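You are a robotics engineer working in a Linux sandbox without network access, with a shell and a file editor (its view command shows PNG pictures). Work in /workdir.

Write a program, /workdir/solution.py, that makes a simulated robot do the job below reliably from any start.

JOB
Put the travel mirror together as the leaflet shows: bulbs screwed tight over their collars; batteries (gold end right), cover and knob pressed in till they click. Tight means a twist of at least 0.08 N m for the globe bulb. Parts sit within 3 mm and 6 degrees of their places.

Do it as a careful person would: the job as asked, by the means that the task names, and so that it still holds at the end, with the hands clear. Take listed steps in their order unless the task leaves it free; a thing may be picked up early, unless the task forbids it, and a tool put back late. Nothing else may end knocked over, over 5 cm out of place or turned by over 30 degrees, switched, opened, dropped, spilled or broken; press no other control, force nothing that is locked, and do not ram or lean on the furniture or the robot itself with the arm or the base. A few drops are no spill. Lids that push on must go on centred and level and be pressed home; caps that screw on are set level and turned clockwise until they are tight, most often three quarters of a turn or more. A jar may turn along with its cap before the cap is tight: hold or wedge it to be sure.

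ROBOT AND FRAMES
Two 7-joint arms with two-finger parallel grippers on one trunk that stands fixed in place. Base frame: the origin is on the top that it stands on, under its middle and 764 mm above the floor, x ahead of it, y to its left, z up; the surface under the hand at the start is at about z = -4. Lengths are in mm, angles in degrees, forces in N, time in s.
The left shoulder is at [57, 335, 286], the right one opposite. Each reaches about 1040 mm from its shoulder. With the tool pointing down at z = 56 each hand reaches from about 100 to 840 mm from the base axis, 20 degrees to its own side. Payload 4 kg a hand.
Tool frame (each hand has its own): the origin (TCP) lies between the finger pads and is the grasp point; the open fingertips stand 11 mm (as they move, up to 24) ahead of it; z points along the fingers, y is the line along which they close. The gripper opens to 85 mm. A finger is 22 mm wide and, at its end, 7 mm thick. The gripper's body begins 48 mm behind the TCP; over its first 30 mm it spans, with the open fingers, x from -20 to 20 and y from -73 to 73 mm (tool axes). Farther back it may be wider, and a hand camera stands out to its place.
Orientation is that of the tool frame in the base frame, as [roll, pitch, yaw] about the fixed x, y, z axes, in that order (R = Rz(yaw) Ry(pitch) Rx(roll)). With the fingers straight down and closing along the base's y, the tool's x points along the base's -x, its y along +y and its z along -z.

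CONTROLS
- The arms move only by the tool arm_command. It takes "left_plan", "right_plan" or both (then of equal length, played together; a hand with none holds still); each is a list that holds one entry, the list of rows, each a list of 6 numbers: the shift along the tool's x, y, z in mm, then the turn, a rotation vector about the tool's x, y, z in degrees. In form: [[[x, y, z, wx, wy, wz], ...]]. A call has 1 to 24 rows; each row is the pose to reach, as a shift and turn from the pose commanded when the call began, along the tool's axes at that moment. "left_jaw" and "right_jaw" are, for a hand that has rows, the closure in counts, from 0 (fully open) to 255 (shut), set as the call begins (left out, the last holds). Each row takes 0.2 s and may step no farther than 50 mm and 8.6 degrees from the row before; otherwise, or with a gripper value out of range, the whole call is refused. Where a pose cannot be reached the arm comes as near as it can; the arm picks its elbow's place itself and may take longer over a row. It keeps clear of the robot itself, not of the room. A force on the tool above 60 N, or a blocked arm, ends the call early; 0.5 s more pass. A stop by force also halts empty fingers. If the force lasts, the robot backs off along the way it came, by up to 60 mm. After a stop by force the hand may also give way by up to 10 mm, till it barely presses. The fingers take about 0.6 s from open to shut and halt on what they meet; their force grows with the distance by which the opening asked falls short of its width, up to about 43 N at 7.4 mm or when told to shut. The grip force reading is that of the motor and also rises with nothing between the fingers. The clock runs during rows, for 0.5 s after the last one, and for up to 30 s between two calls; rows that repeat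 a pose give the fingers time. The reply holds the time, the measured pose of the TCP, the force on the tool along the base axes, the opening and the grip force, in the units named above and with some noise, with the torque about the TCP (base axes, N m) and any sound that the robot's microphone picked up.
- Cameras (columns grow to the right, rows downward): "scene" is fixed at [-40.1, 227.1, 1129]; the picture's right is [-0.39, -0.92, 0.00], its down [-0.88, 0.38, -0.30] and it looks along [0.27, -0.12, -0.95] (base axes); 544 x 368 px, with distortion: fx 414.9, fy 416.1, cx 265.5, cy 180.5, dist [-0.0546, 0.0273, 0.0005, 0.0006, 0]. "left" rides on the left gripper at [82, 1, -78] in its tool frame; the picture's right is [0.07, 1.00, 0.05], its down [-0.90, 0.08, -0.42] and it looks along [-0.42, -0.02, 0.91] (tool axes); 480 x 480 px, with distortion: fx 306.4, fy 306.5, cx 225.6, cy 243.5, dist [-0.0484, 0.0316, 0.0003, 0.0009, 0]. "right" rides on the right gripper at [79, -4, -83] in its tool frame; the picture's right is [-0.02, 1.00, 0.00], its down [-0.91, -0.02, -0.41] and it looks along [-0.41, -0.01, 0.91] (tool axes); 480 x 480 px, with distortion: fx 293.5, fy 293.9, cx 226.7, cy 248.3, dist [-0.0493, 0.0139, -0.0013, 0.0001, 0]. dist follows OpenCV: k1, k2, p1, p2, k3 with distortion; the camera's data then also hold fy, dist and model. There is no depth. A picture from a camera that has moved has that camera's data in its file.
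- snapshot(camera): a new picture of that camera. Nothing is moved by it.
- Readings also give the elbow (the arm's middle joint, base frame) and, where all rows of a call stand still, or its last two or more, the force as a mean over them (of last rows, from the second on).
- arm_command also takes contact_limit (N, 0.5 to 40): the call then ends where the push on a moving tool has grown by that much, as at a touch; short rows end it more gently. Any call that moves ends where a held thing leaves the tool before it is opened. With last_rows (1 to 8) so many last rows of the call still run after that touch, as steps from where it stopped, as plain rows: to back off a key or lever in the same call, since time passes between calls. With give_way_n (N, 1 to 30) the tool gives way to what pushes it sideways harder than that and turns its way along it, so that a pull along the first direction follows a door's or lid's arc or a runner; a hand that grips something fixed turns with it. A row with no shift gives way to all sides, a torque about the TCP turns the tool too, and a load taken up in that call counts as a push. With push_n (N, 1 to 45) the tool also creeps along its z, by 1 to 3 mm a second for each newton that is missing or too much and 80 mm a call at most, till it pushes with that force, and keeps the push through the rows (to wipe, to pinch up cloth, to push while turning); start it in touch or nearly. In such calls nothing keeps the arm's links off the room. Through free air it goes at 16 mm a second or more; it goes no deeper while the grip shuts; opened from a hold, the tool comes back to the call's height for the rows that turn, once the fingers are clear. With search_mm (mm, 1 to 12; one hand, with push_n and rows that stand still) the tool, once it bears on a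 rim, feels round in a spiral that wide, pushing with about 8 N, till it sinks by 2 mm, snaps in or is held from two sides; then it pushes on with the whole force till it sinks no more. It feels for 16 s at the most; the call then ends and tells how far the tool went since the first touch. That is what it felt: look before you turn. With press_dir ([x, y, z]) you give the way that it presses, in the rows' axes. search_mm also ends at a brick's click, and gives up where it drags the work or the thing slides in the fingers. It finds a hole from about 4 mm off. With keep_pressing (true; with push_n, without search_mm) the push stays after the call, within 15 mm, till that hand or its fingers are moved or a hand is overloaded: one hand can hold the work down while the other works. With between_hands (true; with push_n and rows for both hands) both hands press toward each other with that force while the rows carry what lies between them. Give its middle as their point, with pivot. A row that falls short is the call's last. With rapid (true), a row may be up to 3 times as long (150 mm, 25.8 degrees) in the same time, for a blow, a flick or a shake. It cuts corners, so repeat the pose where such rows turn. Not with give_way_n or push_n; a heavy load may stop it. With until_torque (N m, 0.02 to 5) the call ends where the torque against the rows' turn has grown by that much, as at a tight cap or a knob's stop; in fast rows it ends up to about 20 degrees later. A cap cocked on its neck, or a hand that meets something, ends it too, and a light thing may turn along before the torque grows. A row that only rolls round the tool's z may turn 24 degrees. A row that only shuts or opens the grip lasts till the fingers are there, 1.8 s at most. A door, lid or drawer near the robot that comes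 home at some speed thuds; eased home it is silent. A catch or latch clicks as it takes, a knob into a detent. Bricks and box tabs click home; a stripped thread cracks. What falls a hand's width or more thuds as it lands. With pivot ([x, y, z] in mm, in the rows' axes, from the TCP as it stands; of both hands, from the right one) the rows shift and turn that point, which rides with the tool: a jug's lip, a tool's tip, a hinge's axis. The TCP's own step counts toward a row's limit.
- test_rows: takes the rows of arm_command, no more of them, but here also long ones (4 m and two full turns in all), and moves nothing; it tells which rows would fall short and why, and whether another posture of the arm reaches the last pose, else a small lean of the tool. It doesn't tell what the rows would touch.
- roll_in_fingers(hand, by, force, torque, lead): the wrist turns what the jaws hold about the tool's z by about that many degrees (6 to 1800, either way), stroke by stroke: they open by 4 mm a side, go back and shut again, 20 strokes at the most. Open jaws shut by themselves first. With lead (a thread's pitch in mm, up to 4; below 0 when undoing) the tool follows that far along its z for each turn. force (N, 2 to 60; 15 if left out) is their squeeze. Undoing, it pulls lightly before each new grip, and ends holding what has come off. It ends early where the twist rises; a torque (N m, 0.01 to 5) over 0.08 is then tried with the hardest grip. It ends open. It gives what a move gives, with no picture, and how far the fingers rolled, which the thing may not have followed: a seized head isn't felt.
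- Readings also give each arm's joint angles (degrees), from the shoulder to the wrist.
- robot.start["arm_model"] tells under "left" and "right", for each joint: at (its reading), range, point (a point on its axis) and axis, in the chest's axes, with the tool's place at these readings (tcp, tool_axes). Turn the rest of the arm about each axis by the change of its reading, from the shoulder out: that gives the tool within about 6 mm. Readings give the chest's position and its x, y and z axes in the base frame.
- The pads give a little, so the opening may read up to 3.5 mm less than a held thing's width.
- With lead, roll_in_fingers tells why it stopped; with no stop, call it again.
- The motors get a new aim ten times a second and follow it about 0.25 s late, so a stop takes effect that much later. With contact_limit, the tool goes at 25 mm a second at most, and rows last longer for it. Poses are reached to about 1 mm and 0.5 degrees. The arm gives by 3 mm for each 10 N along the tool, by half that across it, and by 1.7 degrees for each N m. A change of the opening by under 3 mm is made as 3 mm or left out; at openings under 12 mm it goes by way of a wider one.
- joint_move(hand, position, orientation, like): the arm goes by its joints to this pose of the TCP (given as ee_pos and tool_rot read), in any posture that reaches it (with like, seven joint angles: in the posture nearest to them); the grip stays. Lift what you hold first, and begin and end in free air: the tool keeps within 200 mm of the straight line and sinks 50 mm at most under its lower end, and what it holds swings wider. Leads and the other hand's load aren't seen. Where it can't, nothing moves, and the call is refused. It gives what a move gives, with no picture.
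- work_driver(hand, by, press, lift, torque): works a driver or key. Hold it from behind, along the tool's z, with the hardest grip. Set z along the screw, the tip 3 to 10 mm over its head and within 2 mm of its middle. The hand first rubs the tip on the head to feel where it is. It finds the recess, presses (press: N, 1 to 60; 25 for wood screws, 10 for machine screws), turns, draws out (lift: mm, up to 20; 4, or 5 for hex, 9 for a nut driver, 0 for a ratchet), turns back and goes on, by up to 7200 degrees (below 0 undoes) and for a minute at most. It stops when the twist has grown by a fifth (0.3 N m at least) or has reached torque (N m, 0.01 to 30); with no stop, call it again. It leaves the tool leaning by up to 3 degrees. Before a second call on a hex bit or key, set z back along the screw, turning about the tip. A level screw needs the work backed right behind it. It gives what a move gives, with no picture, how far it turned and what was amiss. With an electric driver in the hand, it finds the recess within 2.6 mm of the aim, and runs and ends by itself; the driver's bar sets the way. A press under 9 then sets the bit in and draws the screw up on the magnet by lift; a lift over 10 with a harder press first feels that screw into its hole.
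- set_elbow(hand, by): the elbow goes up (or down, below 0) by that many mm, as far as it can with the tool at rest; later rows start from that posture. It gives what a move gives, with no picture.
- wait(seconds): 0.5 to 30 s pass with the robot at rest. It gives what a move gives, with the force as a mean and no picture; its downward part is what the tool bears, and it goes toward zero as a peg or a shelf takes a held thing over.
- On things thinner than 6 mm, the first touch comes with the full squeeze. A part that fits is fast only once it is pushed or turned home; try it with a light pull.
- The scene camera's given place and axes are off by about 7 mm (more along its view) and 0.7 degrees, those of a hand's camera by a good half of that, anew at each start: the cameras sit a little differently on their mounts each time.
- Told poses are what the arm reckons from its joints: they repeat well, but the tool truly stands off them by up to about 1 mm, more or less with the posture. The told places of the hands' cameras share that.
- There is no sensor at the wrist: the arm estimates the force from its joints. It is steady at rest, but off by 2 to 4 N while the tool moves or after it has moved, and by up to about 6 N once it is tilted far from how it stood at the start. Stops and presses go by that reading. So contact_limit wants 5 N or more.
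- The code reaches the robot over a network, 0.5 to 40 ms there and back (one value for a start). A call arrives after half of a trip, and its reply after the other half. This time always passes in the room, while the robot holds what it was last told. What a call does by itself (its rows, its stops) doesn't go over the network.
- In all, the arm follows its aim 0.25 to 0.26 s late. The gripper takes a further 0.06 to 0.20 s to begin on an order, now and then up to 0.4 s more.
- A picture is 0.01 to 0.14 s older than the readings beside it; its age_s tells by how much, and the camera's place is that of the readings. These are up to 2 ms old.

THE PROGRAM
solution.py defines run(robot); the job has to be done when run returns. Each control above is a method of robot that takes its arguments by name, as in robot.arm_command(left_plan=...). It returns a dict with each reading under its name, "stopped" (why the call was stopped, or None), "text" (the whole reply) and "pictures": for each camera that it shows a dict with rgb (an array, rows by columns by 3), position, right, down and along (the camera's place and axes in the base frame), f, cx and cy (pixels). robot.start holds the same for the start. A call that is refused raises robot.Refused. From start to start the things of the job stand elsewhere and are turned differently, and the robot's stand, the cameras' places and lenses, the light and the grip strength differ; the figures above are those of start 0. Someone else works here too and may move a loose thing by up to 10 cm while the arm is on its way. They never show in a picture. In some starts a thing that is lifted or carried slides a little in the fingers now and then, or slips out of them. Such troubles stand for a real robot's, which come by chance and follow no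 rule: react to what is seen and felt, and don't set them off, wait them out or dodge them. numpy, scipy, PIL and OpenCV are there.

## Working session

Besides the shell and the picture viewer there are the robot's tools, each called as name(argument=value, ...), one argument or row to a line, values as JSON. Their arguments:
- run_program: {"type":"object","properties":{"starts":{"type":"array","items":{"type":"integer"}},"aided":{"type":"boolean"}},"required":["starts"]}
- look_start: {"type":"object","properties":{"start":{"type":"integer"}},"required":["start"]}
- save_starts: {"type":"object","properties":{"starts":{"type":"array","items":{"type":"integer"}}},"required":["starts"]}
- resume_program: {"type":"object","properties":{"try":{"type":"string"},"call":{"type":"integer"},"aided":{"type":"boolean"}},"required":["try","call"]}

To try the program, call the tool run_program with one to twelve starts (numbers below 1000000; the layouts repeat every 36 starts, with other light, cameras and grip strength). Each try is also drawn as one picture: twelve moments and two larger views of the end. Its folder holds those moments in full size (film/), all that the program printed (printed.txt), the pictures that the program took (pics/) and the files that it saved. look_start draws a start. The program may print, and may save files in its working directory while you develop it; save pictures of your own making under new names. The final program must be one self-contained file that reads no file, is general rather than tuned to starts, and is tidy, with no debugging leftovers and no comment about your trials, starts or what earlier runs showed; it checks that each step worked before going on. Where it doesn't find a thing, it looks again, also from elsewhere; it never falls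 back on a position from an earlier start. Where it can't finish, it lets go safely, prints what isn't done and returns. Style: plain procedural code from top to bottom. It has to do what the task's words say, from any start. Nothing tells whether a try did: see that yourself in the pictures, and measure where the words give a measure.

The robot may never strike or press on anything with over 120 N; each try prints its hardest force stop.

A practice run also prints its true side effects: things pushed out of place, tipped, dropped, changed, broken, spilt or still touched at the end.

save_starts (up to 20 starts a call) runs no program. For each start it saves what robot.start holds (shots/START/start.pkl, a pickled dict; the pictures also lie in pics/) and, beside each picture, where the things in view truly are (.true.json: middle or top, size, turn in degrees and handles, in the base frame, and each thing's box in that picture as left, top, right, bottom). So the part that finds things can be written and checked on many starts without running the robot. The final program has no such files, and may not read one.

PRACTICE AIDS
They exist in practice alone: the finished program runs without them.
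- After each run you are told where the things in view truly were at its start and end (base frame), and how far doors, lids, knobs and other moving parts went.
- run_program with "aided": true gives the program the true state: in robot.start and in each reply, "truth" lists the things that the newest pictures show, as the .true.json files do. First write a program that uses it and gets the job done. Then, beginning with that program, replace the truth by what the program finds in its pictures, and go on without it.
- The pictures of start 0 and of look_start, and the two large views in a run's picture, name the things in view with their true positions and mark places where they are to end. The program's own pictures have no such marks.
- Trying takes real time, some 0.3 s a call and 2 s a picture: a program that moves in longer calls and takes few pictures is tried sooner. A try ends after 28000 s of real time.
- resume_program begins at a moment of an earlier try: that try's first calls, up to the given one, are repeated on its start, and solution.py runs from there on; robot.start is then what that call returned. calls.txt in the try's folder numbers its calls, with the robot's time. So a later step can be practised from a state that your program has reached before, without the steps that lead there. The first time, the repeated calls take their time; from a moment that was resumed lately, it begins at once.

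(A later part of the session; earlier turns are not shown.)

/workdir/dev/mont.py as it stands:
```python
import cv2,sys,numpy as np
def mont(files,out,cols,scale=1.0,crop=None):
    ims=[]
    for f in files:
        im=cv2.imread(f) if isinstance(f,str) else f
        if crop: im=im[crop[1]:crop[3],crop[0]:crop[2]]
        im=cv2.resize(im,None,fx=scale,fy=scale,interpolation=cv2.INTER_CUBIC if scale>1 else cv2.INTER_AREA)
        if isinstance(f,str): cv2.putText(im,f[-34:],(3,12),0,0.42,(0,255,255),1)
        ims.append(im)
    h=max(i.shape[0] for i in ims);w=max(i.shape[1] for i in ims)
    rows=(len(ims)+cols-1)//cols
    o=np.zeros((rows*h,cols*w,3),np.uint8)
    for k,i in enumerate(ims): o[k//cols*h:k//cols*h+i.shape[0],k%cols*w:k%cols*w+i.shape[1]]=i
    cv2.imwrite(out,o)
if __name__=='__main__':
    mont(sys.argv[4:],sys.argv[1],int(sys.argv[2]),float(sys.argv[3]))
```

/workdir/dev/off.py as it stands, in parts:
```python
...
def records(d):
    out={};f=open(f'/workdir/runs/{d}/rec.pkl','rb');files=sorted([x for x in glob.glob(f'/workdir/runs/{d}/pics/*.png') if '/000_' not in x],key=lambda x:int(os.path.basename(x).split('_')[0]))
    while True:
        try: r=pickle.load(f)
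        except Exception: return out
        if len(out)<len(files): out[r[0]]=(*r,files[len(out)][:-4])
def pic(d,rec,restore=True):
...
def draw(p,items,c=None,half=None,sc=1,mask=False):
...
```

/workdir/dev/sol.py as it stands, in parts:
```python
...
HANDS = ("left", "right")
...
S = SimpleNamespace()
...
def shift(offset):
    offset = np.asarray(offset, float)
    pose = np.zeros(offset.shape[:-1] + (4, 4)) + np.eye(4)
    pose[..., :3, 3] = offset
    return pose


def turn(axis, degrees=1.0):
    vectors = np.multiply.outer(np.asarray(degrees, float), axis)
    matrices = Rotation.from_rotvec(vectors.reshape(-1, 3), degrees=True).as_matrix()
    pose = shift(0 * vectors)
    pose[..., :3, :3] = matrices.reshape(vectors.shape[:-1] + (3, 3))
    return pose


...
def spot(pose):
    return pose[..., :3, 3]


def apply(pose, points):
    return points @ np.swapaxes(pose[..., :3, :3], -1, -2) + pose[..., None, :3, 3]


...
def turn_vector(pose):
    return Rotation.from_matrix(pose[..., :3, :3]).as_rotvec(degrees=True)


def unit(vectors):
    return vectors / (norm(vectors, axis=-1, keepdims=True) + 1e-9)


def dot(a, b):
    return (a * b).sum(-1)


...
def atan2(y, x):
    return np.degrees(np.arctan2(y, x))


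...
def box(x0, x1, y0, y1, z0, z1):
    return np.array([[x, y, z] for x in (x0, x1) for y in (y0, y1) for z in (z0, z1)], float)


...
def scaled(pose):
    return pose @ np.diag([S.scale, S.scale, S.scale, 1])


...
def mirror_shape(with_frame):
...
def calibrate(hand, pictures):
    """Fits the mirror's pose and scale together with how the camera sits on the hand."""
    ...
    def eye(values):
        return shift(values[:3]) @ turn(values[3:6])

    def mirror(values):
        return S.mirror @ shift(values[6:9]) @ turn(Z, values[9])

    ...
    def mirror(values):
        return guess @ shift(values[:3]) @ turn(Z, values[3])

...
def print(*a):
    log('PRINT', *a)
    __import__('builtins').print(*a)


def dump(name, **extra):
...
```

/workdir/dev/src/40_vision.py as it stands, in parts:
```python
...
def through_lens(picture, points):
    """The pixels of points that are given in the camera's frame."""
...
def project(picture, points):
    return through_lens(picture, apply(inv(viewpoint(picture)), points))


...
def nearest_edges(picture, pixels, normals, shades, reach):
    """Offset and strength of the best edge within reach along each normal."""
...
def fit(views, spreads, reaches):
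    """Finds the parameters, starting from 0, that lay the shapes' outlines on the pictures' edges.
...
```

run_program(
  starts=[0,1,6,9,10,18,23,28,31,33],
  aided=true,
)

```text
start 0: the program ran to its end; ended at 90 s after 58 calls; force stops 0; side effects: none; picture: runs/014_start0/film.png
truly, at the start (base frame, mm): travel mirror middle [328.0, 94.0, 22.0], turned -92.0 degrees; chrome collar middle [285.0, -116.0, 12.0], turned -92.0 degrees; chrome collar middle [144.0, -297.0, 4.0], turned -9.0 degrees; chrome collar middle [59.0, -180.0, 4.0], turned 16.0 degrees; chrome collar middle [75.0, -66.0, 4.0], turned 162.0 degrees; chrome collar middle [217.0, -300.0, 12.0], turned -76.0 degrees; chrome collar middle [217.0, -242.0, 12.0], turned -92.0 degrees; globe bulb middle [447.0, 321.0, 34.0], turned -92.0 degrees; globe bulb middle [489.0, 198.0, 23.0], turned 179.0 degrees; globe bulb middle [350.0, 474.0, 23.0], turned -94.0 degrees; globe bulb middle [496.0, 389.0, 25.0], turned -15.0 degrees; globe bulb middle [501.0, 456.0, 23.0], turned 23.0 degrees; globe bulb middle [436.0, 471.0, 23.0], turned -110.0 degrees; battery middle [364.0, -117.0, 11.0], turned -2.0 degrees; battery middle [363.0, -164.0, 11.0], turned 178.0 degrees; battery middle [362.0, -211.0, 11.0], turned 178.0 degrees
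truly, at the end (base frame, mm): travel mirror middle [328.0, 94.0, 22.0], turned -92.0 degrees; chrome collar middle [285.0, -116.0, 12.0], turned -92.0 degrees; chrome collar middle [144.0, -297.0, 4.0], turned -9.0 degrees; chrome collar middle [59.0, -180.0, 4.0], turned 16.0 degrees; chrome collar middle [75.0, -66.0, 4.0], turned 162.0 degrees; chrome collar middle [217.0, -300.0, 12.0], turned -76.0 degrees; chrome collar middle [217.0, -242.0, 12.0], turned -92.0 degrees; globe bulb middle [447.0, 321.0, 34.0], turned -92.0 degrees; globe bulb middle [489.0, 198.0, 23.0], turned 179.0 degrees; globe bulb middle [350.0, 474.0, 23.0], turned -94.0 degrees; globe bulb middle [496.0, 389.0, 25.0], turned -15.0 degrees; globe bulb middle [501.0, 456.0, 23.0], turned 23.0 degrees; battery middle [364.0, -117.0, 11.0], turned -2.0 degrees; battery middle [363.0, -164.0, 11.0], turned 178.0 degrees; battery middle [362.0, -211.0, 11.0], turned 178.0 degrees; battery middle [406.0, -350.0, 3.0], turned 128.0 degrees

start 1: the program ran to its end; ended at 90 s after 61 calls; force stops 0; side effects: none; picture: runs/014_start1/film.png
truly, at the start (base frame, mm): travel mirror middle [283.0, -34.0, 23.0], turned -91.0 degrees; chrome collar middle [31.0, -229.0, 4.0], turned -27.0 degrees; chrome collar middle [241.0, -304.0, 12.0], turned -91.0 degrees; chrome collar middle [240.0, -367.0, 12.0], turned -91.0 degrees; chrome collar middle [180.0, -240.0, 12.0], turned -91.0 degrees; chrome collar middle [176.0, -435.0, 10.0], turned 177.0 degrees; chrome collar middle [-6.0, -380.0, 4.0], turned 90.0 degrees; globe bulb middle [362.0, 333.0, 24.0], turned 91.0 degrees; globe bulb middle [262.0, 332.0, 24.0], turned -124.0 degrees; globe bulb middle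 [457.0, 249.0, 24.0], turned -51.0 degrees; globe bulb middle [469.0, 178.0, 14.0], turned -19.0 degrees; globe bulb middle [260.0, 193.0, 34.0], turned -91.0 degrees; globe bulb middle [325.0, 140.0, 24.0], turned -164.0 degrees; battery middle [321.0, -242.0, 12.0], turned -1.0 degrees; battery middle [344.0, -477.0, 3.0], turned -11.0 degrees; battery middle [319.0, -335.0, 12.0], turned 179.0 degrees
truly, at the end (base frame, mm): travel mirror middle [283.0, -34.0, 23.0], turned -91.0 degrees; chrome collar middle [31.0, -229.0, 4.0], turned -27.0 degrees; chrome collar middle [241.0, -304.0, 12.0], turned -91.0 degrees; chrome collar middle [240.0, -367.0, 12.0], turned -91.0 degrees; chrome collar middle [180.0, -240.0, 12.0], turned -91.0 degrees; chrome collar middle [176.0, -435.0, 10.0], turned 177.0 degrees; chrome collar middle [-6.0, -380.0, 4.0], turned 90.0 degrees; globe bulb middle [362.0, 333.0, 24.0], turned 91.0 degrees; globe bulb middle [262.0, 332.0, 24.0], turned -124.0 degrees; globe bulb middle [457.0, 249.0, 24.0], turned -51.0 degrees; globe bulb middle [469.0, 178.0, 14.0], turned -19.0 degrees; globe bulb middle [260.0, 193.0, 34.0], turned -91.0 degrees; globe bulb middle [325.0, 140.0, 24.0], turned -164.0 degrees; battery middle [321.0, -242.0, 12.0], turned -1.0 degrees; battery middle [344.0, -477.0, 3.0], turned -11.0 degrees; battery middle [319.0, -335.0, 12.0], turned 179.0 degrees

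start 6: the program ran to its end; ended at 89 s after 57 calls; force stops 0; side effects: none; picture: runs/014_start6/film.png
truly, at the start (base frame, mm): travel mirror middle [306.0, 41.0, 18.0], turned -93.0 degrees; chrome collar middle [258.0, -168.0, 7.0], turned -93.0 degrees; chrome collar middle [254.0, -232.0, 7.0], turned -93.0 degrees; chrome collar middle [251.0, -296.0, 7.0], turned -93.0 degrees; chrome collar middle [197.0, -367.0, 4.0], turned 102.0 degrees; chrome collar middle [190.0, -229.0, 7.0], turned -93.0 degrees; chrome collar middle [77.0, -239.0, -1.0], turned 71.0 degrees; globe bulb middle [495.0, 225.0, 21.0], turned -18.0 degrees; globe bulb middle [631.0, 311.0, 7.0], turned -69.0 degrees; globe bulb middle [403.0, 203.0, 17.0], turned -91.0 degrees; globe bulb middle [479.0, 418.0, 19.0], turned 57.0 degrees; globe bulb middle [331.0, 214.0, 18.0], turned -107.0 degrees; globe bulb middle [395.0, 390.0, 18.0], turned 77.0 degrees; battery middle [337.0, -172.0, 6.0], turned -3.0 degrees; battery middle [335.0, -219.0, 6.0], turned 177.0 degrees; battery middle [379.0, -401.0, -2.0], turned -127.0 degrees
truly, at the end (base frame, mm): travel mirror middle [306.0, 41.0, 18.0], turned -93.0 degrees; chrome collar middle [258.0, -168.0, 7.0], turned -93.0 degrees; chrome collar middle [254.0, -232.0, 7.0], turned -93.0 degrees; chrome collar middle [251.0, -296.0, 7.0], turned -93.0 degrees; chrome collar middle [197.0, -367.0, 4.0], turned 102.0 degrees; chrome collar middle [190.0, -229.0, 7.0], turned -93.0 degrees; chrome collar middle [77.0, -239.0, -1.0], turned 71.0 degrees; globe bulb middle [495.0, 225.0, 21.0], turned -18.0 degrees; globe bulb middle [631.0, 311.0, 7.0], turned -69.0 degrees; globe bulb middle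 [403.0, 203.0, 17.0], turned -91.0 degrees; globe bulb middle [331.0, 214.0, 18.0], turned -107.0 degrees; globe bulb middle [395.0, 390.0, 18.0], turned 77.0 degrees; battery middle [337.0, -172.0, 6.0], turned -3.0 degrees; battery middle [335.0, -219.0, 6.0], turned 177.0 degrees; battery middle [379.0, -401.0, -2.0], turned -127.0 degrees; battery middle [330.0, -312.0, 6.0], turned -3.0 degrees

start 9: the program ran to its end; ended at 77 s after 54 calls; force stops 0; side effects: none; picture: runs/014_start9/film.png
truly, at the start (base frame, mm): travel mirror middle [374.0, -325.0, 25.0], turned -81.0 degrees; chrome collar middle [144.0, -501.0, 5.0], turned -177.0 degrees; chrome collar middle [381.0, -618.0, 14.0], turned -81.0 degrees; chrome collar middle [159.0, -671.0, 5.0], turned -159.0 degrees; chrome collar middle [382.0, -723.0, 14.0], turned -41.0 degrees; chrome collar middle [315.0, -628.0, 14.0], turned -81.0 degrees; chrome collar middle [327.0, -738.0, 14.0], turned 127.0 degrees; globe bulb middle [439.0, 58.0, 23.0], turned 16.0 degrees; globe bulb middle [497.0, -25.0, 26.0], turned 158.0 degrees; globe bulb middle [495.0, -107.0, 26.0], turned 166.0 degrees; globe bulb middle [348.0, 63.0, 25.0], turned -171.0 degrees; globe bulb middle [306.0, -91.0, 37.0], turned -85.0 degrees; globe bulb middle [304.0, 5.0, 52.0], turned 65.0 degrees; battery middle [453.0, -539.0, 13.0], turned 9.0 degrees; battery middle [461.0, -586.0, 13.0], turned -171.0 degrees; battery middle [469.0, -635.0, 13.0], turned -171.0 degrees
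truly, at the end (base frame, mm): travel mirror middle [374.0, -325.0, 25.0], turned -81.0 degrees; chrome collar middle [144.0, -501.0, 5.0], turned -177.0 degrees; chrome collar middle [381.0, -618.0, 14.0], turned -81.0 degrees; chrome collar middle [159.0, -671.0, 5.0], turned -159.0 degrees; chrome collar middle [382.0, -723.0, 14.0], turned -41.0 degrees; chrome collar middle [315.0, -628.0, 14.0], turned -81.0 degrees; chrome collar middle [327.0, -738.0, 14.0], turned 127.0 degrees; globe bulb middle [439.0, 58.0, 23.0], turned 16.0 degrees; globe bulb middle [497.0, -25.0, 26.0], turned 158.0 degrees; globe bulb middle [495.0, -107.0, 26.0], turned 166.0 degrees; globe bulb middle [348.0, 63.0, 25.0], turned -171.0 degrees; globe bulb middle [306.0, -91.0, 37.0], turned -85.0 degrees; globe bulb middle [304.0, 5.0, 52.0], turned 65.0 degrees; battery middle [453.0, -539.0, 13.0], turned 9.0 degrees; battery middle [461.0, -586.0, 13.0], turned -171.0 degrees; battery middle [469.0, -635.0, 13.0], turned -171.0 degrees

start 10: the program ran to its end; ended at 91 s after 58 calls; force stops 0; side effects: none; picture: runs/014_start10/film.png
truly, at the start (base frame, mm): travel mirror middle [294.0, 143.0, 20.0], turned -90.0 degrees; chrome collar middle [253.0, -79.0, 9.0], turned -90.0 degrees; chrome collar middle [253.0, -147.0, 9.0], turned -90.0 degrees; chrome collar middle [47.0, -225.0, 0.0], turned 76.0 degrees; chrome collar middle [274.0, -296.0, 5.0], turned -36.0 degrees; chrome collar middle [185.0, -146.0, 9.0], turned -90.0 degrees; chrome collar middle [185.0, -214.0, 9.0], turned -90.0 degrees; globe bulb middle [285.0, 515.0, 21.0], turned -50.0 degrees; globe bulb middle [415.0, 460.0, 31.0], turned -90.0 degrees; globe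 bulb middle [469.0, 382.0, 21.0], turned 135.0 degrees; globe bulb middle [341.0, 460.0, 31.0], turned -90.0 degrees; globe bulb middle [374.0, 547.0, 21.0], turned 51.0 degrees; globe bulb middle [427.0, 519.0, 17.0], turned 131.0 degrees; battery middle [338.0, -79.0, 8.0], turned 0.0 degrees; battery middle [337.0, -129.0, 8.0], turned 180.0 degrees; battery middle [366.0, -289.0, 6.0], turned -81.0 degrees
truly, at the end (base frame, mm): travel mirror middle [294.0, 143.0, 20.0], turned -90.0 degrees; chrome collar middle [253.0, -79.0, 9.0], turned -90.0 degrees; chrome collar middle [253.0, -147.0, 9.0], turned -90.0 degrees; chrome collar middle [47.0, -225.0, 0.0], turned 76.0 degrees; chrome collar middle [274.0, -296.0, 5.0], turned -36.0 degrees; chrome collar middle [185.0, -146.0, 9.0], turned -90.0 degrees; chrome collar middle [185.0, -214.0, 9.0], turned -90.0 degrees; globe bulb middle [285.0, 515.0, 21.0], turned -50.0 degrees; globe bulb middle [415.0, 460.0, 31.0], turned -90.0 degrees; globe bulb middle [469.0, 382.0, 21.0], turned 135.0 degrees; globe bulb middle [341.0, 460.0, 31.0], turned -90.0 degrees; globe bulb middle [374.0, 547.0, 21.0], turned 51.0 degrees; globe bulb middle [427.0, 519.0, 17.0], turned 131.0 degrees; battery middle [338.0, -79.0, 8.0], turned 0.0 degrees; battery middle [337.0, -129.0, 8.0], turned 180.0 degrees; battery middle [366.0, -289.0, 6.0], turned -81.0 degrees

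start 18: the program ran to its end; ended at 82 s after 55 calls; force stops 0; side effects: none; picture: runs/014_start18/film.png
truly, at the start (base frame, mm): travel mirror middle [331.0, 210.0, 26.0], turned -104.0 degrees; chrome collar middle [242.0, 13.0, 16.0], turned -104.0 degrees; chrome collar middle [226.0, -50.0, 16.0], turned -104.0 degrees; chrome collar middle [159.0, -157.0, 16.0], turned 44.0 degrees; chrome collar middle [7.0, 88.0, 7.0], turned 163.0 degrees; chrome collar middle [164.0, -34.0, 16.0], turned -104.0 degrees; chrome collar middle [148.0, -97.0, 16.0], turned -104.0 degrees; globe bulb middle [517.0, 327.0, 24.0], turned -110.0 degrees; globe bulb middle [555.0, 429.0, 28.0], turned -82.0 degrees; globe bulb middle [469.0, 543.0, 27.0], turned -50.0 degrees; globe bulb middle [389.0, 556.0, 29.0], turned 55.0 degrees; globe bulb middle [372.0, 393.0, 29.0], turned -152.0 degrees; globe bulb middle [555.0, 551.0, 27.0], turned 27.0 degrees; battery middle [320.0, -7.0, 15.0], turned -14.0 degrees; battery middle [308.0, -52.0, 15.0], turned 166.0 degrees; battery middle [256.0, -239.0, 6.0], turned -144.0 degrees
truly, at the end (base frame, mm): travel mirror middle [331.0, 210.0, 26.0], turned -104.0 degrees; chrome collar middle [242.0, 13.0, 16.0], turned -104.0 degrees; chrome collar middle [226.0, -50.0, 16.0], turned -104.0 degrees; chrome collar middle [159.0, -157.0, 16.0], turned 44.0 degrees; chrome collar middle [7.0, 88.0, 7.0], turned 163.0 degrees; chrome collar middle [164.0, -34.0, 16.0], turned -104.0 degrees; chrome collar middle [148.0, -97.0, 16.0], turned -104.0 degrees; globe bulb middle [517.0, 327.0, 24.0], turned -110.0 degrees; globe bulb middle [555.0, 429.0, 28.0], turned -82.0 degrees; globe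 bulb middle [469.0, 543.0, 27.0], turned -50.0 degrees; globe bulb middle [389.0, 556.0, 29.0], turned 55.0 degrees; globe bulb middle [372.0, 393.0, 29.0], turned -152.0 degrees; globe bulb middle [555.0, 551.0, 27.0], turned 27.0 degrees; battery middle [320.0, -7.0, 15.0], turned -14.0 degrees; battery middle [308.0, -52.0, 15.0], turned 166.0 degrees; battery middle [256.0, -239.0, 6.0], turned -144.0 degrees

start 23: the program ran to its end; ended at 87 s after 58 calls; force stops 0; side effects: none; picture: runs/014_start23/film.png
truly, at the start (base frame, mm): travel mirror middle [347.0, -145.0, 20.0], turned -84.0 degrees; chrome collar middle [330.0, -359.0, 10.0], turned -84.0 degrees; chrome collar middle [336.0, -422.0, 10.0], turned -84.0 degrees; chrome collar middle [319.0, -541.0, 10.0], turned 1.0 degrees; chrome collar middle [84.0, -480.0, 1.0], turned 27.0 degrees; chrome collar middle [279.0, -492.0, 10.0], turned -84.0 degrees; globe bulb middle [437.0, 94.0, 31.0], turned -84.0 degrees; globe bulb middle [484.0, 188.0, 21.0], turned -21.0 degrees; globe bulb middle [298.0, 248.0, 21.0], turned 176.0 degrees; globe bulb middle [360.0, 157.0, 31.0], turned -84.0 degrees; globe bulb middle [308.0, 34.0, 29.0], turned 4.0 degrees; globe bulb middle [383.0, 240.0, 21.0], turned 78.0 degrees; battery middle [410.0, -350.0, 9.0], turned 6.0 degrees; battery middle [414.0, -397.0, 9.0], turned -174.0 degrees; battery middle [425.0, -563.0, 5.0], turned 73.0 degrees; battery middle [423.0, -490.0, 9.0], turned 6.0 degrees
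truly, at the end (base frame, mm): travel mirror middle [347.0, -145.0, 20.0], turned -84.0 degrees; chrome collar middle [330.0, -359.0, 10.0], turned -84.0 degrees; chrome collar middle [336.0, -422.0, 10.0], turned -84.0 degrees; chrome collar middle [319.0, -541.0, 10.0], turned 1.0 degrees; chrome collar middle [163.0, -337.0, 1.0], turned -43.0 degrees; chrome collar middle [84.0, -480.0, 1.0], turned 27.0 degrees; chrome collar middle [279.0, -492.0, 10.0], turned -84.0 degrees; globe bulb middle [437.0, 94.0, 31.0], turned -84.0 degrees; globe bulb middle [484.0, 188.0, 21.0], turned -21.0 degrees; globe bulb middle [298.0, 248.0, 21.0], turned 176.0 degrees; globe bulb middle [360.0, 157.0, 31.0], turned -84.0 degrees; globe bulb middle [308.0, 34.0, 29.0], turned 4.0 degrees; globe bulb middle [383.0, 240.0, 21.0], turned 78.0 degrees; battery middle [410.0, -350.0, 9.0], turned 6.0 degrees; battery middle [414.0, -397.0, 9.0], turned -174.0 degrees; battery middle [425.0, -563.0, 5.0], turned 73.0 degrees

start 28: the program ran to its end; ended at 79 s after 56 calls; force stops 0; side effects: none; picture: runs/014_start28/film.png
truly, at the start (base frame, mm): travel mirror middle [378.0, 136.0, 25.0], turned -103.0 degrees; chrome collar middle [289.0, -73.0, 14.0], turned -103.0 degrees; chrome collar middle [274.0, -139.0, 14.0], turned -103.0 degrees; chrome collar middle [259.0, -205.0, 14.0], turned -103.0 degrees; chrome collar middle [206.0, -241.0, 14.0], turned 22.0 degrees; chrome collar middle [112.0, -77.0, 5.0], turned -8.0 degrees; chrome collar middle [193.0, -190.0, 14.0], turned -103.0 degrees; globe bulb middle [542.0, 293.0, 26.0], turned 95.0 degrees; globe bulb middle [601.0, 472.0, 26.0], turned -163.0 degrees; globe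 bulb middle [476.0, 364.0, 37.0], turned 8.0 degrees; globe bulb middle [488.0, 520.0, 27.0], turned 50.0 degrees; globe bulb middle [386.0, 318.0, 26.0], turned -104.0 degrees; globe bulb middle [420.0, 453.0, 37.0], turned -87.0 degrees; battery middle [372.0, -91.0, 14.0], turned -13.0 degrees; battery middle [360.0, -139.0, 14.0], turned 167.0 degrees; battery middle [337.0, -287.0, 14.0], turned 154.0 degrees
truly, at the end (base frame, mm): travel mirror middle [378.0, 136.0, 25.0], turned -103.0 degrees; chrome collar middle [289.0, -73.0, 14.0], turned -103.0 degrees; chrome collar middle [274.0, -139.0, 14.0], turned -103.0 degrees; chrome collar middle [259.0, -205.0, 14.0], turned -103.0 degrees; chrome collar middle [206.0, -241.0, 14.0], turned 22.0 degrees; chrome collar middle [112.0, -77.0, 5.0], turned -8.0 degrees; chrome collar middle [193.0, -190.0, 14.0], turned -103.0 degrees; globe bulb middle [542.0, 293.0, 26.0], turned 95.0 degrees; globe bulb middle [601.0, 472.0, 26.0], turned -163.0 degrees; globe bulb middle [476.0, 364.0, 37.0], turned 8.0 degrees; globe bulb middle [488.0, 520.0, 27.0], turned 50.0 degrees; globe bulb middle [386.0, 318.0, 26.0], turned -104.0 degrees; globe bulb middle [420.0, 453.0, 37.0], turned -87.0 degrees; battery middle [372.0, -91.0, 14.0], turned -13.0 degrees; battery middle [360.0, -139.0, 14.0], turned 167.0 degrees; battery middle [337.0, -287.0, 14.0], turned 154.0 degrees

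start 31: the program ran to its end; ended at 87 s after 57 calls; force stops 0; side effects: none; picture: runs/014_start31/film.png
truly, at the start (base frame, mm): travel mirror middle [334.0, -116.0, 19.0], turned -89.0 degrees; chrome collar middle [145.0, -149.0, -1.0], turned -111.0 degrees; chrome collar middle [298.0, -401.0, 8.0], turned -89.0 degrees; chrome collar middle [299.0, -467.0, 8.0], turned -89.0 degrees; chrome collar middle [39.0, -242.0, -1.0], turned -154.0 degrees; chrome collar middle [233.0, -467.0, 8.0], turned -89.0 degrees; globe bulb middle [344.0, 276.0, 16.0], turned 84.0 degrees; globe bulb middle [491.0, 152.0, 16.0], turned 84.0 degrees; globe bulb middle [351.0, 58.0, 16.0], turned -111.0 degrees; globe bulb middle [374.0, 194.0, 30.0], turned -89.0 degrees; globe bulb middle [464.0, 261.0, 16.0], turned -96.0 degrees; globe bulb middle [302.0, 194.0, 30.0], turned -89.0 degrees; battery middle [380.0, -333.0, 7.0], turned 1.0 degrees; battery middle [381.0, -381.0, 7.0], turned -179.0 degrees; battery middle [407.0, -558.0, -2.0], turned 131.0 degrees; battery middle [382.0, -478.0, 7.0], turned 1.0 degrees
truly, at the end (base frame, mm): travel mirror middle [334.0, -116.0, 19.0], turned -89.0 degrees; chrome collar middle [145.0, -149.0, -1.0], turned -111.0 degrees; chrome collar middle [298.0, -401.0, 8.0], turned -89.0 degrees; chrome collar middle [299.0, -467.0, 8.0], turned -89.0 degrees; chrome collar middle [39.0, -242.0, -1.0], turned -154.0 degrees; chrome collar middle [71.0, -446.0, -1.0], turned 134.0 degrees; chrome collar middle [233.0, -467.0, 8.0], turned -89.0 degrees; globe bulb middle [344.0, 276.0, 16.0], turned 84.0 degrees; globe bulb middle [491.0, 152.0, 16.0], turned 84.0 degrees; globe bulb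 middle [351.0, 58.0, 16.0], turned -111.0 degrees; globe bulb middle [374.0, 194.0, 30.0], turned -89.0 degrees; globe bulb middle [464.0, 261.0, 16.0], turned -96.0 degrees; globe bulb middle [302.0, 194.0, 30.0], turned -89.0 degrees; battery middle [380.0, -333.0, 7.0], turned 1.0 degrees; battery middle [381.0, -381.0, 7.0], turned -179.0 degrees; battery middle [407.0, -558.0, -2.0], turned 131.0 degrees

start 33: the program ran to its end; ended at 85 s after 56 calls; force stops 0; side effects: none; picture: runs/014_start33/film.png
truly, at the start (base frame, mm): travel mirror middle [349.0, 111.0, 25.0], turned -102.0 degrees; chrome collar middle [113.0, 18.0, 6.0], turned -2.0 degrees; chrome collar middle [118.0, -248.0, 13.0], turned -90.0 degrees; chrome collar middle [239.0, -211.0, 15.0], turned -102.0 degrees; chrome collar middle [92.0, -71.0, 6.0], turned -81.0 degrees; chrome collar middle [190.0, -135.0, 15.0], turned -102.0 degrees; chrome collar middle [38.0, -141.0, 6.0], turned -127.0 degrees; globe bulb middle [563.0, 351.0, 26.0], turned 164.0 degrees; globe bulb middle [516.0, 438.0, 23.0], turned 138.0 degrees; globe bulb middle [439.0, 326.0, 37.0], turned -102.0 degrees; globe bulb middle [392.0, 508.0, 26.0], turned 87.0 degrees; globe bulb middle [371.0, 341.0, 37.0], turned -102.0 degrees; globe bulb middle [386.0, 410.0, 37.0], turned -102.0 degrees; battery middle [345.0, -103.0, 14.0], turned -12.0 degrees; battery middle [334.0, -149.0, 14.0], turned 168.0 degrees; battery middle [324.0, -195.0, 14.0], turned 168.0 degrees
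truly, at the end (base frame, mm): travel mirror middle [349.0, 111.0, 25.0], turned -102.0 degrees; chrome collar middle [113.0, 18.0, 6.0], turned -2.0 degrees; chrome collar middle [118.0, -248.0, 13.0], turned -90.0 degrees; chrome collar middle [239.0, -211.0, 15.0], turned -102.0 degrees; chrome collar middle [92.0, -71.0, 6.0], turned -81.0 degrees; chrome collar middle [190.0, -135.0, 15.0], turned -102.0 degrees; chrome collar middle [38.0, -141.0, 6.0], turned -127.0 degrees; globe bulb middle [563.0, 351.0, 26.0], turned 164.0 degrees; globe bulb middle [516.0, 438.0, 23.0], turned 138.0 degrees; globe bulb middle [439.0, 326.0, 37.0], turned -102.0 degrees; globe bulb middle [392.0, 508.0, 26.0], turned 87.0 degrees; globe bulb middle [371.0, 341.0, 37.0], turned -102.0 degrees; globe bulb middle [386.0, 410.0, 37.0], turned -102.0 degrees; battery middle [345.0, -103.0, 14.0], turned -12.0 degrees; battery middle [334.0, -149.0, 14.0], turned 168.0 degrees; battery middle [324.0, -195.0, 14.0], turned 168.0 degrees
```

```bash
cd /workdir && grep -E "test|joi|PRINT|REFUSED|reach" runs/014*/log.txt | cut -c1-220
```

```text
runs/014_start1/log.txt:#40 test right hand would fall short: row 12, 13 (row 12: joint 1 at its end (1 is at the shoulder); short by 8.0 mm and 0.0 degrees; another posture of the arm reaches the last pose)
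runs/014_start1/log.txt:#41 test right hand would fall short: row 17 (row 17: joint 1, 7 at its end (1 is at the shoulder); short by 53.0 mm and 332.0 degrees; another posture of the arm reaches the last pose)
runs/014_start1/log.txt:#43 t73 joi r posi=[294.1, -35.7, 340.0],like=[50.4, 12.9, 0.0, 85.8, -1.3, 86.6, -112.0],orie=[174.5, -0.8, -61.7] p [293.5, -35.6, 340.3] F [ 0 0 -2] Tz -0.14 op 85.2/0 j [ 51 13 0 86 -1 87 -112
runs/014_start23/log.txt:#31 test right hand would fall short: row 7, 8 (row 7: joint 1 at its end (1 is at the shoulder); short by 14.0 mm and 2.0 degrees; another posture of the arm reaches the last pose)
runs/014_start23/log.txt:#32 test right hand would fall short: row 16, 17, 18, 19 (row 16: joint 1 at its end (1 is at the shoulder); short by 13.0 mm and 231.0 degrees; another posture of the arm reaches the last pose)
runs/014_start23/log.txt:#34 t52 joi r posi=[454.0, -556.8, 340.0],like=[-38.1, 21.1, 0.0, 75.4, -12.2, 86.2, 99.0],orie=[-179.0, -12.4, 59.6] p [454.1, -556.9, 340.0] F [0 1 2] Tz -0.01 op 85.2/0 j [-39 21 -1 75 -12 86 
```

```bash
cd /workdir && cat > dev/t9.py <<'E'
from off import *
runs=['013_start25']+[os.path.basename(d) for d in sorted(glob.glob('runs/014*'))]
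rows=[];ims=[]
for d in runs:
    R=list(records(d).values())[1:]
    first=R[0][1];out=[]
    for hand in HANDS:
        rs=[r for r in R if r[1]==hand];rs=rs[1:4] if hand==first else rs[:3]
        ps=[pic(d,r) for r in rs];m=[t for t in ps[0].truth if 'mirror' in t['name']][0]
        calibrate(hand,ps);p=ps[2];p.clear[:]=1
        res=[]
        for side in (-1,1):
            # measure three edges separately
            pl=inv(S.mount[hand]@S.eye[hand])
            for P,dirn,sh in ((np.linspace([-11,side*42.65,-15],[-11,side*42.65,8],30),-X,-1),(np.linspace([-9,side*42.65,10.75],[7,side*42.65,10.75],20),Z,-1),(np.linspace([11,side*42.65,-20],[11,side*42.65,8],30),X,-1)):
                q=through_lens(p,apply(pl,P));t=unit(q[-1]-q[0]);n=t[::-1]*[1,-1];g=dot(through_lens(p,apply(pl,P+dirn))-q,n);n=n*np.sign(g[0]);g=abs(g)
                v=[np.median(nearest_edges(pp,q,np.tile(n,(len(q),1)),np.full(len(q),sh),9)[0]/g) for pp in ps];res.append(np.median(v))
        rows.append(res)
        print(d,hand[0],(spot(S.mirror)-[*m['centre'][:2],m['foot_top_z'][0]+22*m['size'][0]/320]).round(1),'yaw %.2f'%atan2(S.mirror[1,0],S.mirror[0,0]),'len %.1f'%(S.scale*320-m['size'][0]),np.array(res).round(1))
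print(np.mean(rows,0),np.std(rows,0))
E
python3 dev/t9.py
```

```text
013_start25 l [ 0.7 -0.3  8.7] yaw 129.30 len -4.3 [-0.9 -2.4  2.8 -2.  -3.7  4.3]
013_start25 r [1.5 0.1 6. ] yaw 129.70 len -8.2 [ 2.8  4.1 -0.2 -0.9  1.9  2.9]
014_start0 l [-0.7  0.9 -4.4] yaw -91.72 len 7.7 [-0.5 -3.5  2.5 -0.8 -4.5  3.2]
014_start0 r [ 0.4  0.1 -6.1] yaw -91.64 len 6.0 [ 1.1  1.3  1.5 -1.9 -1.9  3.5]
014_start1 l [-0.6 -0.6  1.3] yaw -90.96 len 8.0 [-2.5 -8.5  4.9 -4.1  0.4  3.5]
014_start1 r [-1.1 -1.1  0.9] yaw -91.22 len 1.9 [-0.8 -2.3  3.  -0.6 -2.   2.9]
014_start10 l [-0.   0.1 -0.5] yaw -89.93 len 3.4 [-0.4 -1.6  3.1 -2.7 -2.8  4.2]
014_start10 r [-0.6  0.4 -4.2] yaw -90.21 len 1.1 [ 2.   3.7  0.2 -0.8  1.5  2.4]
014_start18 l [-0.2  0.2  0.4] yaw -104.60 len 3.8 [-3.  -3.7  5.2 -0.7 -2.6  3.6]
014_start18 r [-0.9 -0.1  0.8] yaw -104.51 len -3.7 [2.  4.4 0.1 0.2 1.9 2.7]
014_start23 l [-0.8 -0.1 -1.9] yaw -84.11 len -2.8 [1.5 4.7 1.3 0.8 4.6 1. ]
014_start23 r [ -0.6   0.2 -10.6] yaw -84.56 len 9.0 [-0.3  2.2  2.3  0.1  2.1  2.4]
014_start28 l [-0.7 -0.3 -0.1] yaw -103.19 len 8.0 [-2.2 -1.5  3.9 -1.6 -7.3  4. ]
014_start28 r [-0.9  0.1 -1.3] yaw -103.28 len 8.2 [-2.1 -5.7  4.3 -2.4 -6.9  4.9]
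014_start31 l [-1.7 -0.7  9.4] yaw -89.43 len -3.8 [-1.4 -4.6  3.3 -2.1 -5.4  5. ]
014_start31 r [-0.8  0.5 -1.5] yaw -88.61 len -3.4 [ 3.2  7.2 -0.2 -2.3  4.1  4. ]
014_start33 l [ 0.1 -0.4 -1.4] yaw -102.02 len 10.9 [-1.8 -1.4  2.1 -5.1 -1.   0.9]
014_start33 r [-0.6  0.2 -3. ] yaw -102.65 len -0.4 [1.  2.7 1.3 1.7 3.  0.8]
014_start6 l [-1.  -0.1 -6.8] yaw -92.87 len 10.1 [-0.4 -2.4  2.9 -1.  -2.5  3.1]
014_start6 r [-1.7 -0.8 -5.2] yaw -92.70 len 5.0 [ 2.4  1.8  0.1 -2.1 -1.4  4.3]
014_start9 l [-2.4 -0.1  1.4] yaw -80.18 len -2.6 [ 1.6  1.9  1.3 -1.2  1.3  3.1]
014_start9 r [-2.2 -0.6 10.4] yaw -80.84 len -10.0 [ 0.8  1.2  1.8 -1.4 -0.9  2.9]
[ 0.1  -0.11  2.16 -1.4  -1.    3.16] [1.8  3.83 1.59 1.48 3.28 1.15]
```

```bash
cd /workdir && cat > dev/t10.py <<'E'
from off import *
for d in ('014_start0','014_start31','014_start9'):
    R=list(records(d).values())[1:]
    first=R[0][1]
    for hand in HANDS:
        rs=[r for r in R if r[1]==hand];rs=rs[1:4] if hand==first else rs[:3]
        for r in rs:
            p=pic(d,r);m=[t for t in p.truth if 'mirror' in t['name']][0];S.scale=m['size'][0]/320
            D=inv(S.aim[hand])@p.tool
            M=shift([*m['centre'][:2],m['foot_top_z'][0]+22*S.scale])@turn(Z,m['yaw'])
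            v,sh=fit([(p,mirror_shape(False),lambda v:inv(p.told)@scaled(M@shift(v[:3])@turn(v[3:6])))],[9,9,9,2,2,2],(9,7,5,3,2,2))
            E=inv(p.told)@M@inv(inv(p.told)@M@shift(v[:3])@turn(v[3:6]))
            print(d,hand[0],'age',json.load(open(r[4]+'.json'))['age_s'],'lag',spot(D).round(1),turn_vector(D).round(2),'eye',spot(E).round(1),turn_vector(E).round(2),'glare %.2f'%v[-1])
E
python3 dev/t10.py
```

```text
014_start0 l age 0.039 lag [-0.2 -0.2  0.4] [ 0.03 -0.1  -0.  ] eye [3.  2.3 4. ] [-0.17  0.08  0.31] glare 0.28
014_start0 l age 0.027 lag [ 0.  -0.1 -0.5] [ 0.05  0.27 -0.04] eye [1.3 2.9 3.9] [-0.07 -0.08  0.3 ] glare 0.27
014_start0 l age 0.017 lag [ 0.4 -0.   0.4] [ 0.16 -0.05 -0.01] eye [2.2 1.7 4.1] [-0.12  0.04  0.33] glare 0.27
014_start0 r age 0.026 lag [-0.  -0.1 -0. ] [-0.03  0.01  0.05] eye [3.5 2.3 0.3] [-0.04 -0.17  0.35] glare 0.32
014_start0 r age 0.03 lag [ 0.5 -0.2  0. ] [ 0.15 -0.01  0.04] eye [ 4.   2.9 -0.1] [ 0.08 -0.3   0.31] glare 0.31
014_start0 r age 0.02 lag [-0.2 -0.3  0.2] [ 0.12 -0.07  0.12] eye [3.6 2.1 0.1] [-0.07 -0.18  0.37] glare 0.35
014_start31 l age 0.047 lag [-0.9 -0.4 -0. ] [ 0.04 -0.35  0.03] eye [ 5.9 -0.4  4.1] [ 0.18 -0.16 -0.48] glare 0.20
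014_start31 l age 0.039 lag [ 0.2  0.1 -0.1] [-0.08 -0.17  0.04] eye [4.8 1.4 4.6] [-0.08 -0.1  -0.48] glare 0.20
014_start31 l age 0.024 lag [-0.5  0.5 -0.6] [-0.41 -0.07 -0.08] eye [4.1 0.5 4.6] [ 0.06 -0.24 -0.49] glare 0.19
014_start31 r age 0.045 lag [-0.1 -0.5  0.3] [-0.33  0.06  0.05] eye [-0.7  1.2 -5.1] [-0.35  0.08  0.11] glare 0.28
014_start31 r age 0.032 lag [-0.3  0.3  0.1] [-0.2  -0.04 -0.02] eye [-0.2  2.7 -5. ] [-0.37  0.05 -0.03] glare 0.30
014_start31 r age 0.05 lag [ 0.2  0.4 -0.1] [-0.29 -0.17 -0.12] eye [-0.7  1.3 -5.1] [-0.49  0.09  0.07] glare 0.32
014_start9 l age 0.043 lag [ 0.3 -0.1 -0.4] [-0.18 -0.34  0.1 ] eye [-2.8 -3.9 -1.2] [ 0.28 -0.27  0.18] glare 0.19
014_start9 l age 0.039 lag [ 0.4 -0.5 -0.8] [-0.16 -0.11  0.03] eye [-3.5 -0.8  0. ] [ 0.22 -0.34  0.15] glare 0.23
014_start9 l age 0.042 lag [-0.1  0.6 -0.7] [-0.08 -0.14  0.12] eye [-5.1 -2.7 -1.7] [ 0.17 -0.27  0.08] glare 0.22
014_start9 r age 0.052 lag [0.4 0.1 0.7] [-0.09 -0.04 -0.01] eye [-1.7 -0.2 -0.4] [0.34 0.49 0.14] glare 0.48
014_start9 r age 0.026 lag [-0.2 -0.2 -0.2] [-0.17 -0.12  0.08] eye [ 1.9 -1.8 -0.5] [0.16 0.51 0.12] glare 0.47
014_start9 r age 0.031 lag [-0.3 -0.2  0.1] [-0.02 -0.2   0.07] eye [-0.8 -2.5 -0.5] [0.29 0.52 0.15] glare 0.45
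```

```bash
cd /workdir && cat > dev/t9.py <<'E'
from off import *
runs=['013_start25']+[os.path.basename(d) for d in sorted(glob.glob('runs/014*'))]
rows=[];ims=[];CAL={}
for d in runs:
    R=list(records(d).values())[1:]
    for hand in HANDS:
        ps=[pic(d,r) for r in R if r[1]==hand];m=[t for t in ps[0].truth if 'mirror' in t['name']][0]
        sc=m['size'][0]/320;M=shift([*m['centre'][:2],(m['foot_top_z'][0]+22*sc+m['centre'][2]+3*sc+m['foot_top_z'][1]-16*sc)/3])@turn(Z,m['yaw'])
        eye=lambda v:shift(v[:3])@turn(v[3:6]);mir=lambda v:M@shift(v[6:9])@turn(Z,v[9])
        views=[(p,mirror_shape(False),lambda v,p=p,k=k:inv(p.told@eye(v))@shift(v[11+3*k:14+3*k])@mir(v)@np.diag([*[sc+v[10]]*3,1])) for k,p in enumerate(ps)]
        v,sh=fit(views,np.r_[[4]*3,[.5]*3,2,2,.3,1,.02,[.4]*3*len(ps)],(9,7,5,3,2,2))
        S.eye[hand]=eye(v);CAL[d,hand]=eye(v),mir(v),sc+v[10]
        p=ps[2];res=[]
        for side in (-1,1):
            pl=inv(S.mount[hand]@S.eye[hand])
            for P,dirn,sh in ((np.linspace([-11,side*42.65,-15],[-11,side*42.65,8],30),-X,-1),(np.linspace([-9,side*42.65,10.75],[7,side*42.65,10.75],20),Z,-1),(np.linspace([11,side*42.65,-20],[11,side*42.65,8],30),X,-1)):
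                q=through_lens(p,apply(pl,P));t=unit(q[-1]-q[0]);n=t[::-1]*[1,-1];g=dot(through_lens(p,apply(pl,P+dirn))-q,n);n=n*np.sign(g[0]);g=abs(g)
                res.append(np.median([np.median(nearest_edges(pp,q,np.tile(n,(len(q),1)),np.full(len(q),sh),9)[0]/g) for pp in ps]))
        rows.append(res)
        print(d[4:],hand[0],v[6:10].round(1),'len %.1f'%(v[10]*320),'off %.2f'%v[11:-1].std(),np.array(res).round(1))
print(np.mean(rows,0),np.std(rows,0));pickle.dump(CAL,open('dev/cal.pkl','wb'))
p.clear[:]=1;S.scale=1
mont([draw(p,[([(box(-11,11,s*42.65,s*42.66,-26,10.75),-1,True)],p.tool),([(box(11,11.01,s*42.65,s*50,-26,10.75),-1,True)],p.tool,(0,0,255))],project(p,apply(p.tool,np.array([[0,s*45,-5.]])))[0],70,3.5) for s in(-1,1)],'v/a.png',2)
E
python3 dev/t9.py
```

```text
start25 l [-0.6 -0.3  0.   0.2] len 0.5 off 0.15 [ 0.8  1.7  1.1 -1.4 -0.8  3.5]
start25 r [-0.9 -1.  -0.   0.3] len 0.3 off 0.09 [ 1.   1.2  1.2 -0.6 -0.1  3.2]
start0 l [-0.9 -1.   0.   0.4] len -0.3 off 0.09 [ 0.6  0.2  1.6 -0.1 -0.5  2.4]
start0 r [-0.2 -0.   0.   0.3] len -0.4 off 0.13 [ 1.   1.5  1.4 -1.  -0.9  2.8]
start1 l [ 0.7 -0.7  0.1 -0. ] len -0.4 off 0.11 [ 0.1  0.5  2.2 -0.6  0.1  2.5]
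start1 r [ 1.  -1.2  0.   0.1] len -0.7 off 0.10 [ 0.6  1.   1.8 -0.1  1.2  2.1]
start10 l [-0.2 -0.   0.  -0.4] len 0.6 off 0.19 [-0.5  0.1  2.7 -0.6  0.   2.5]
start10 r [-0.4 -0.7 -0.  -0.3] len 0.4 off 0.10 [ 0.9  0.5  1.1 -1.5 -1.7  3.2]
start18 l [-0.2 -0.5  0.  -0.3] len 0.5 off 0.13 [ 0.1  0.9  2.6 -1.3 -0.5  3.7]
start18 r [ 0.1 -0.7 -0.  -0.3] len 0.4 off 0.08 [ 1.1  1.5  1.1 -1.2 -1.   4.1]
start23 l [-0.2 -0.8 -0.  -0.4] len -0.2 off 0.12 [ 0.5  0.7  2.2 -0.1  0.1  2. ]
start23 r [-0.3 -1.   0.  -0.4] len -0.3 off 0.12 [ 0.1  0.8  2.1 -0.8 -0.1  3.1]
start28 l [ 0.3 -0.8  0.   0. ] len 0.6 off 0.17 [ 0.9  1.3  1.3 -1.2 -0.7  3.1]
start28 r [-0.  -1.2  0.   0. ] len 0.1 off 0.12 [ 0.8  1.5  1.7 -0.7  0.2  2.9]
start31 l [ 0.6 -1.7  0.  -0.4] len -0.1 off 0.09 [ 0.7  1.7  1.5 -2.  -0.8  4.6]
start31 r [-0.1 -0.7 -0.1 -0.3] len 0.9 off 0.24 [ 0.4  1.   1.9 -1.6 -0.8  4.2]
start33 l [ 0.1 -0.3  0.1 -0.4] len 0.3 off 0.15 [-0.5 -0.7  2.2  1.1  1.1  1.7]
start33 r [ 0.3 -0.7 -0.1 -0.5] len 0.0 off 0.12 [ 0.8  0.4  1.7  0.4 -0.   1.9]
start6 l [ 0.2 -1.5  0.   0. ] len -0.1 off 0.13 [ 0.9  0.8  1.6 -0.3  0.1  2.4]
start6 r [ 0.9 -1.8 -0.   0.1] len 0.1 off 0.14 [ 0.5 -0.1  1.4  0.6  0.2  2.2]
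start9 l [ 0.  -2.3  0.1  0.3] len -0.4 off 0.15 [0.  0.3 2.3 0.  0.7 2.4]
start9 r [ 0.5 -1.8 -0.   0.2] len 0.3 off 0.10 [ 1.4  1.4  1.3 -1.1 -0.8  2.5]
[ 0.56  0.83  1.72 -0.64 -0.22  2.86] [0.49 0.62 0.48 0.76 0.69 0.76]
```

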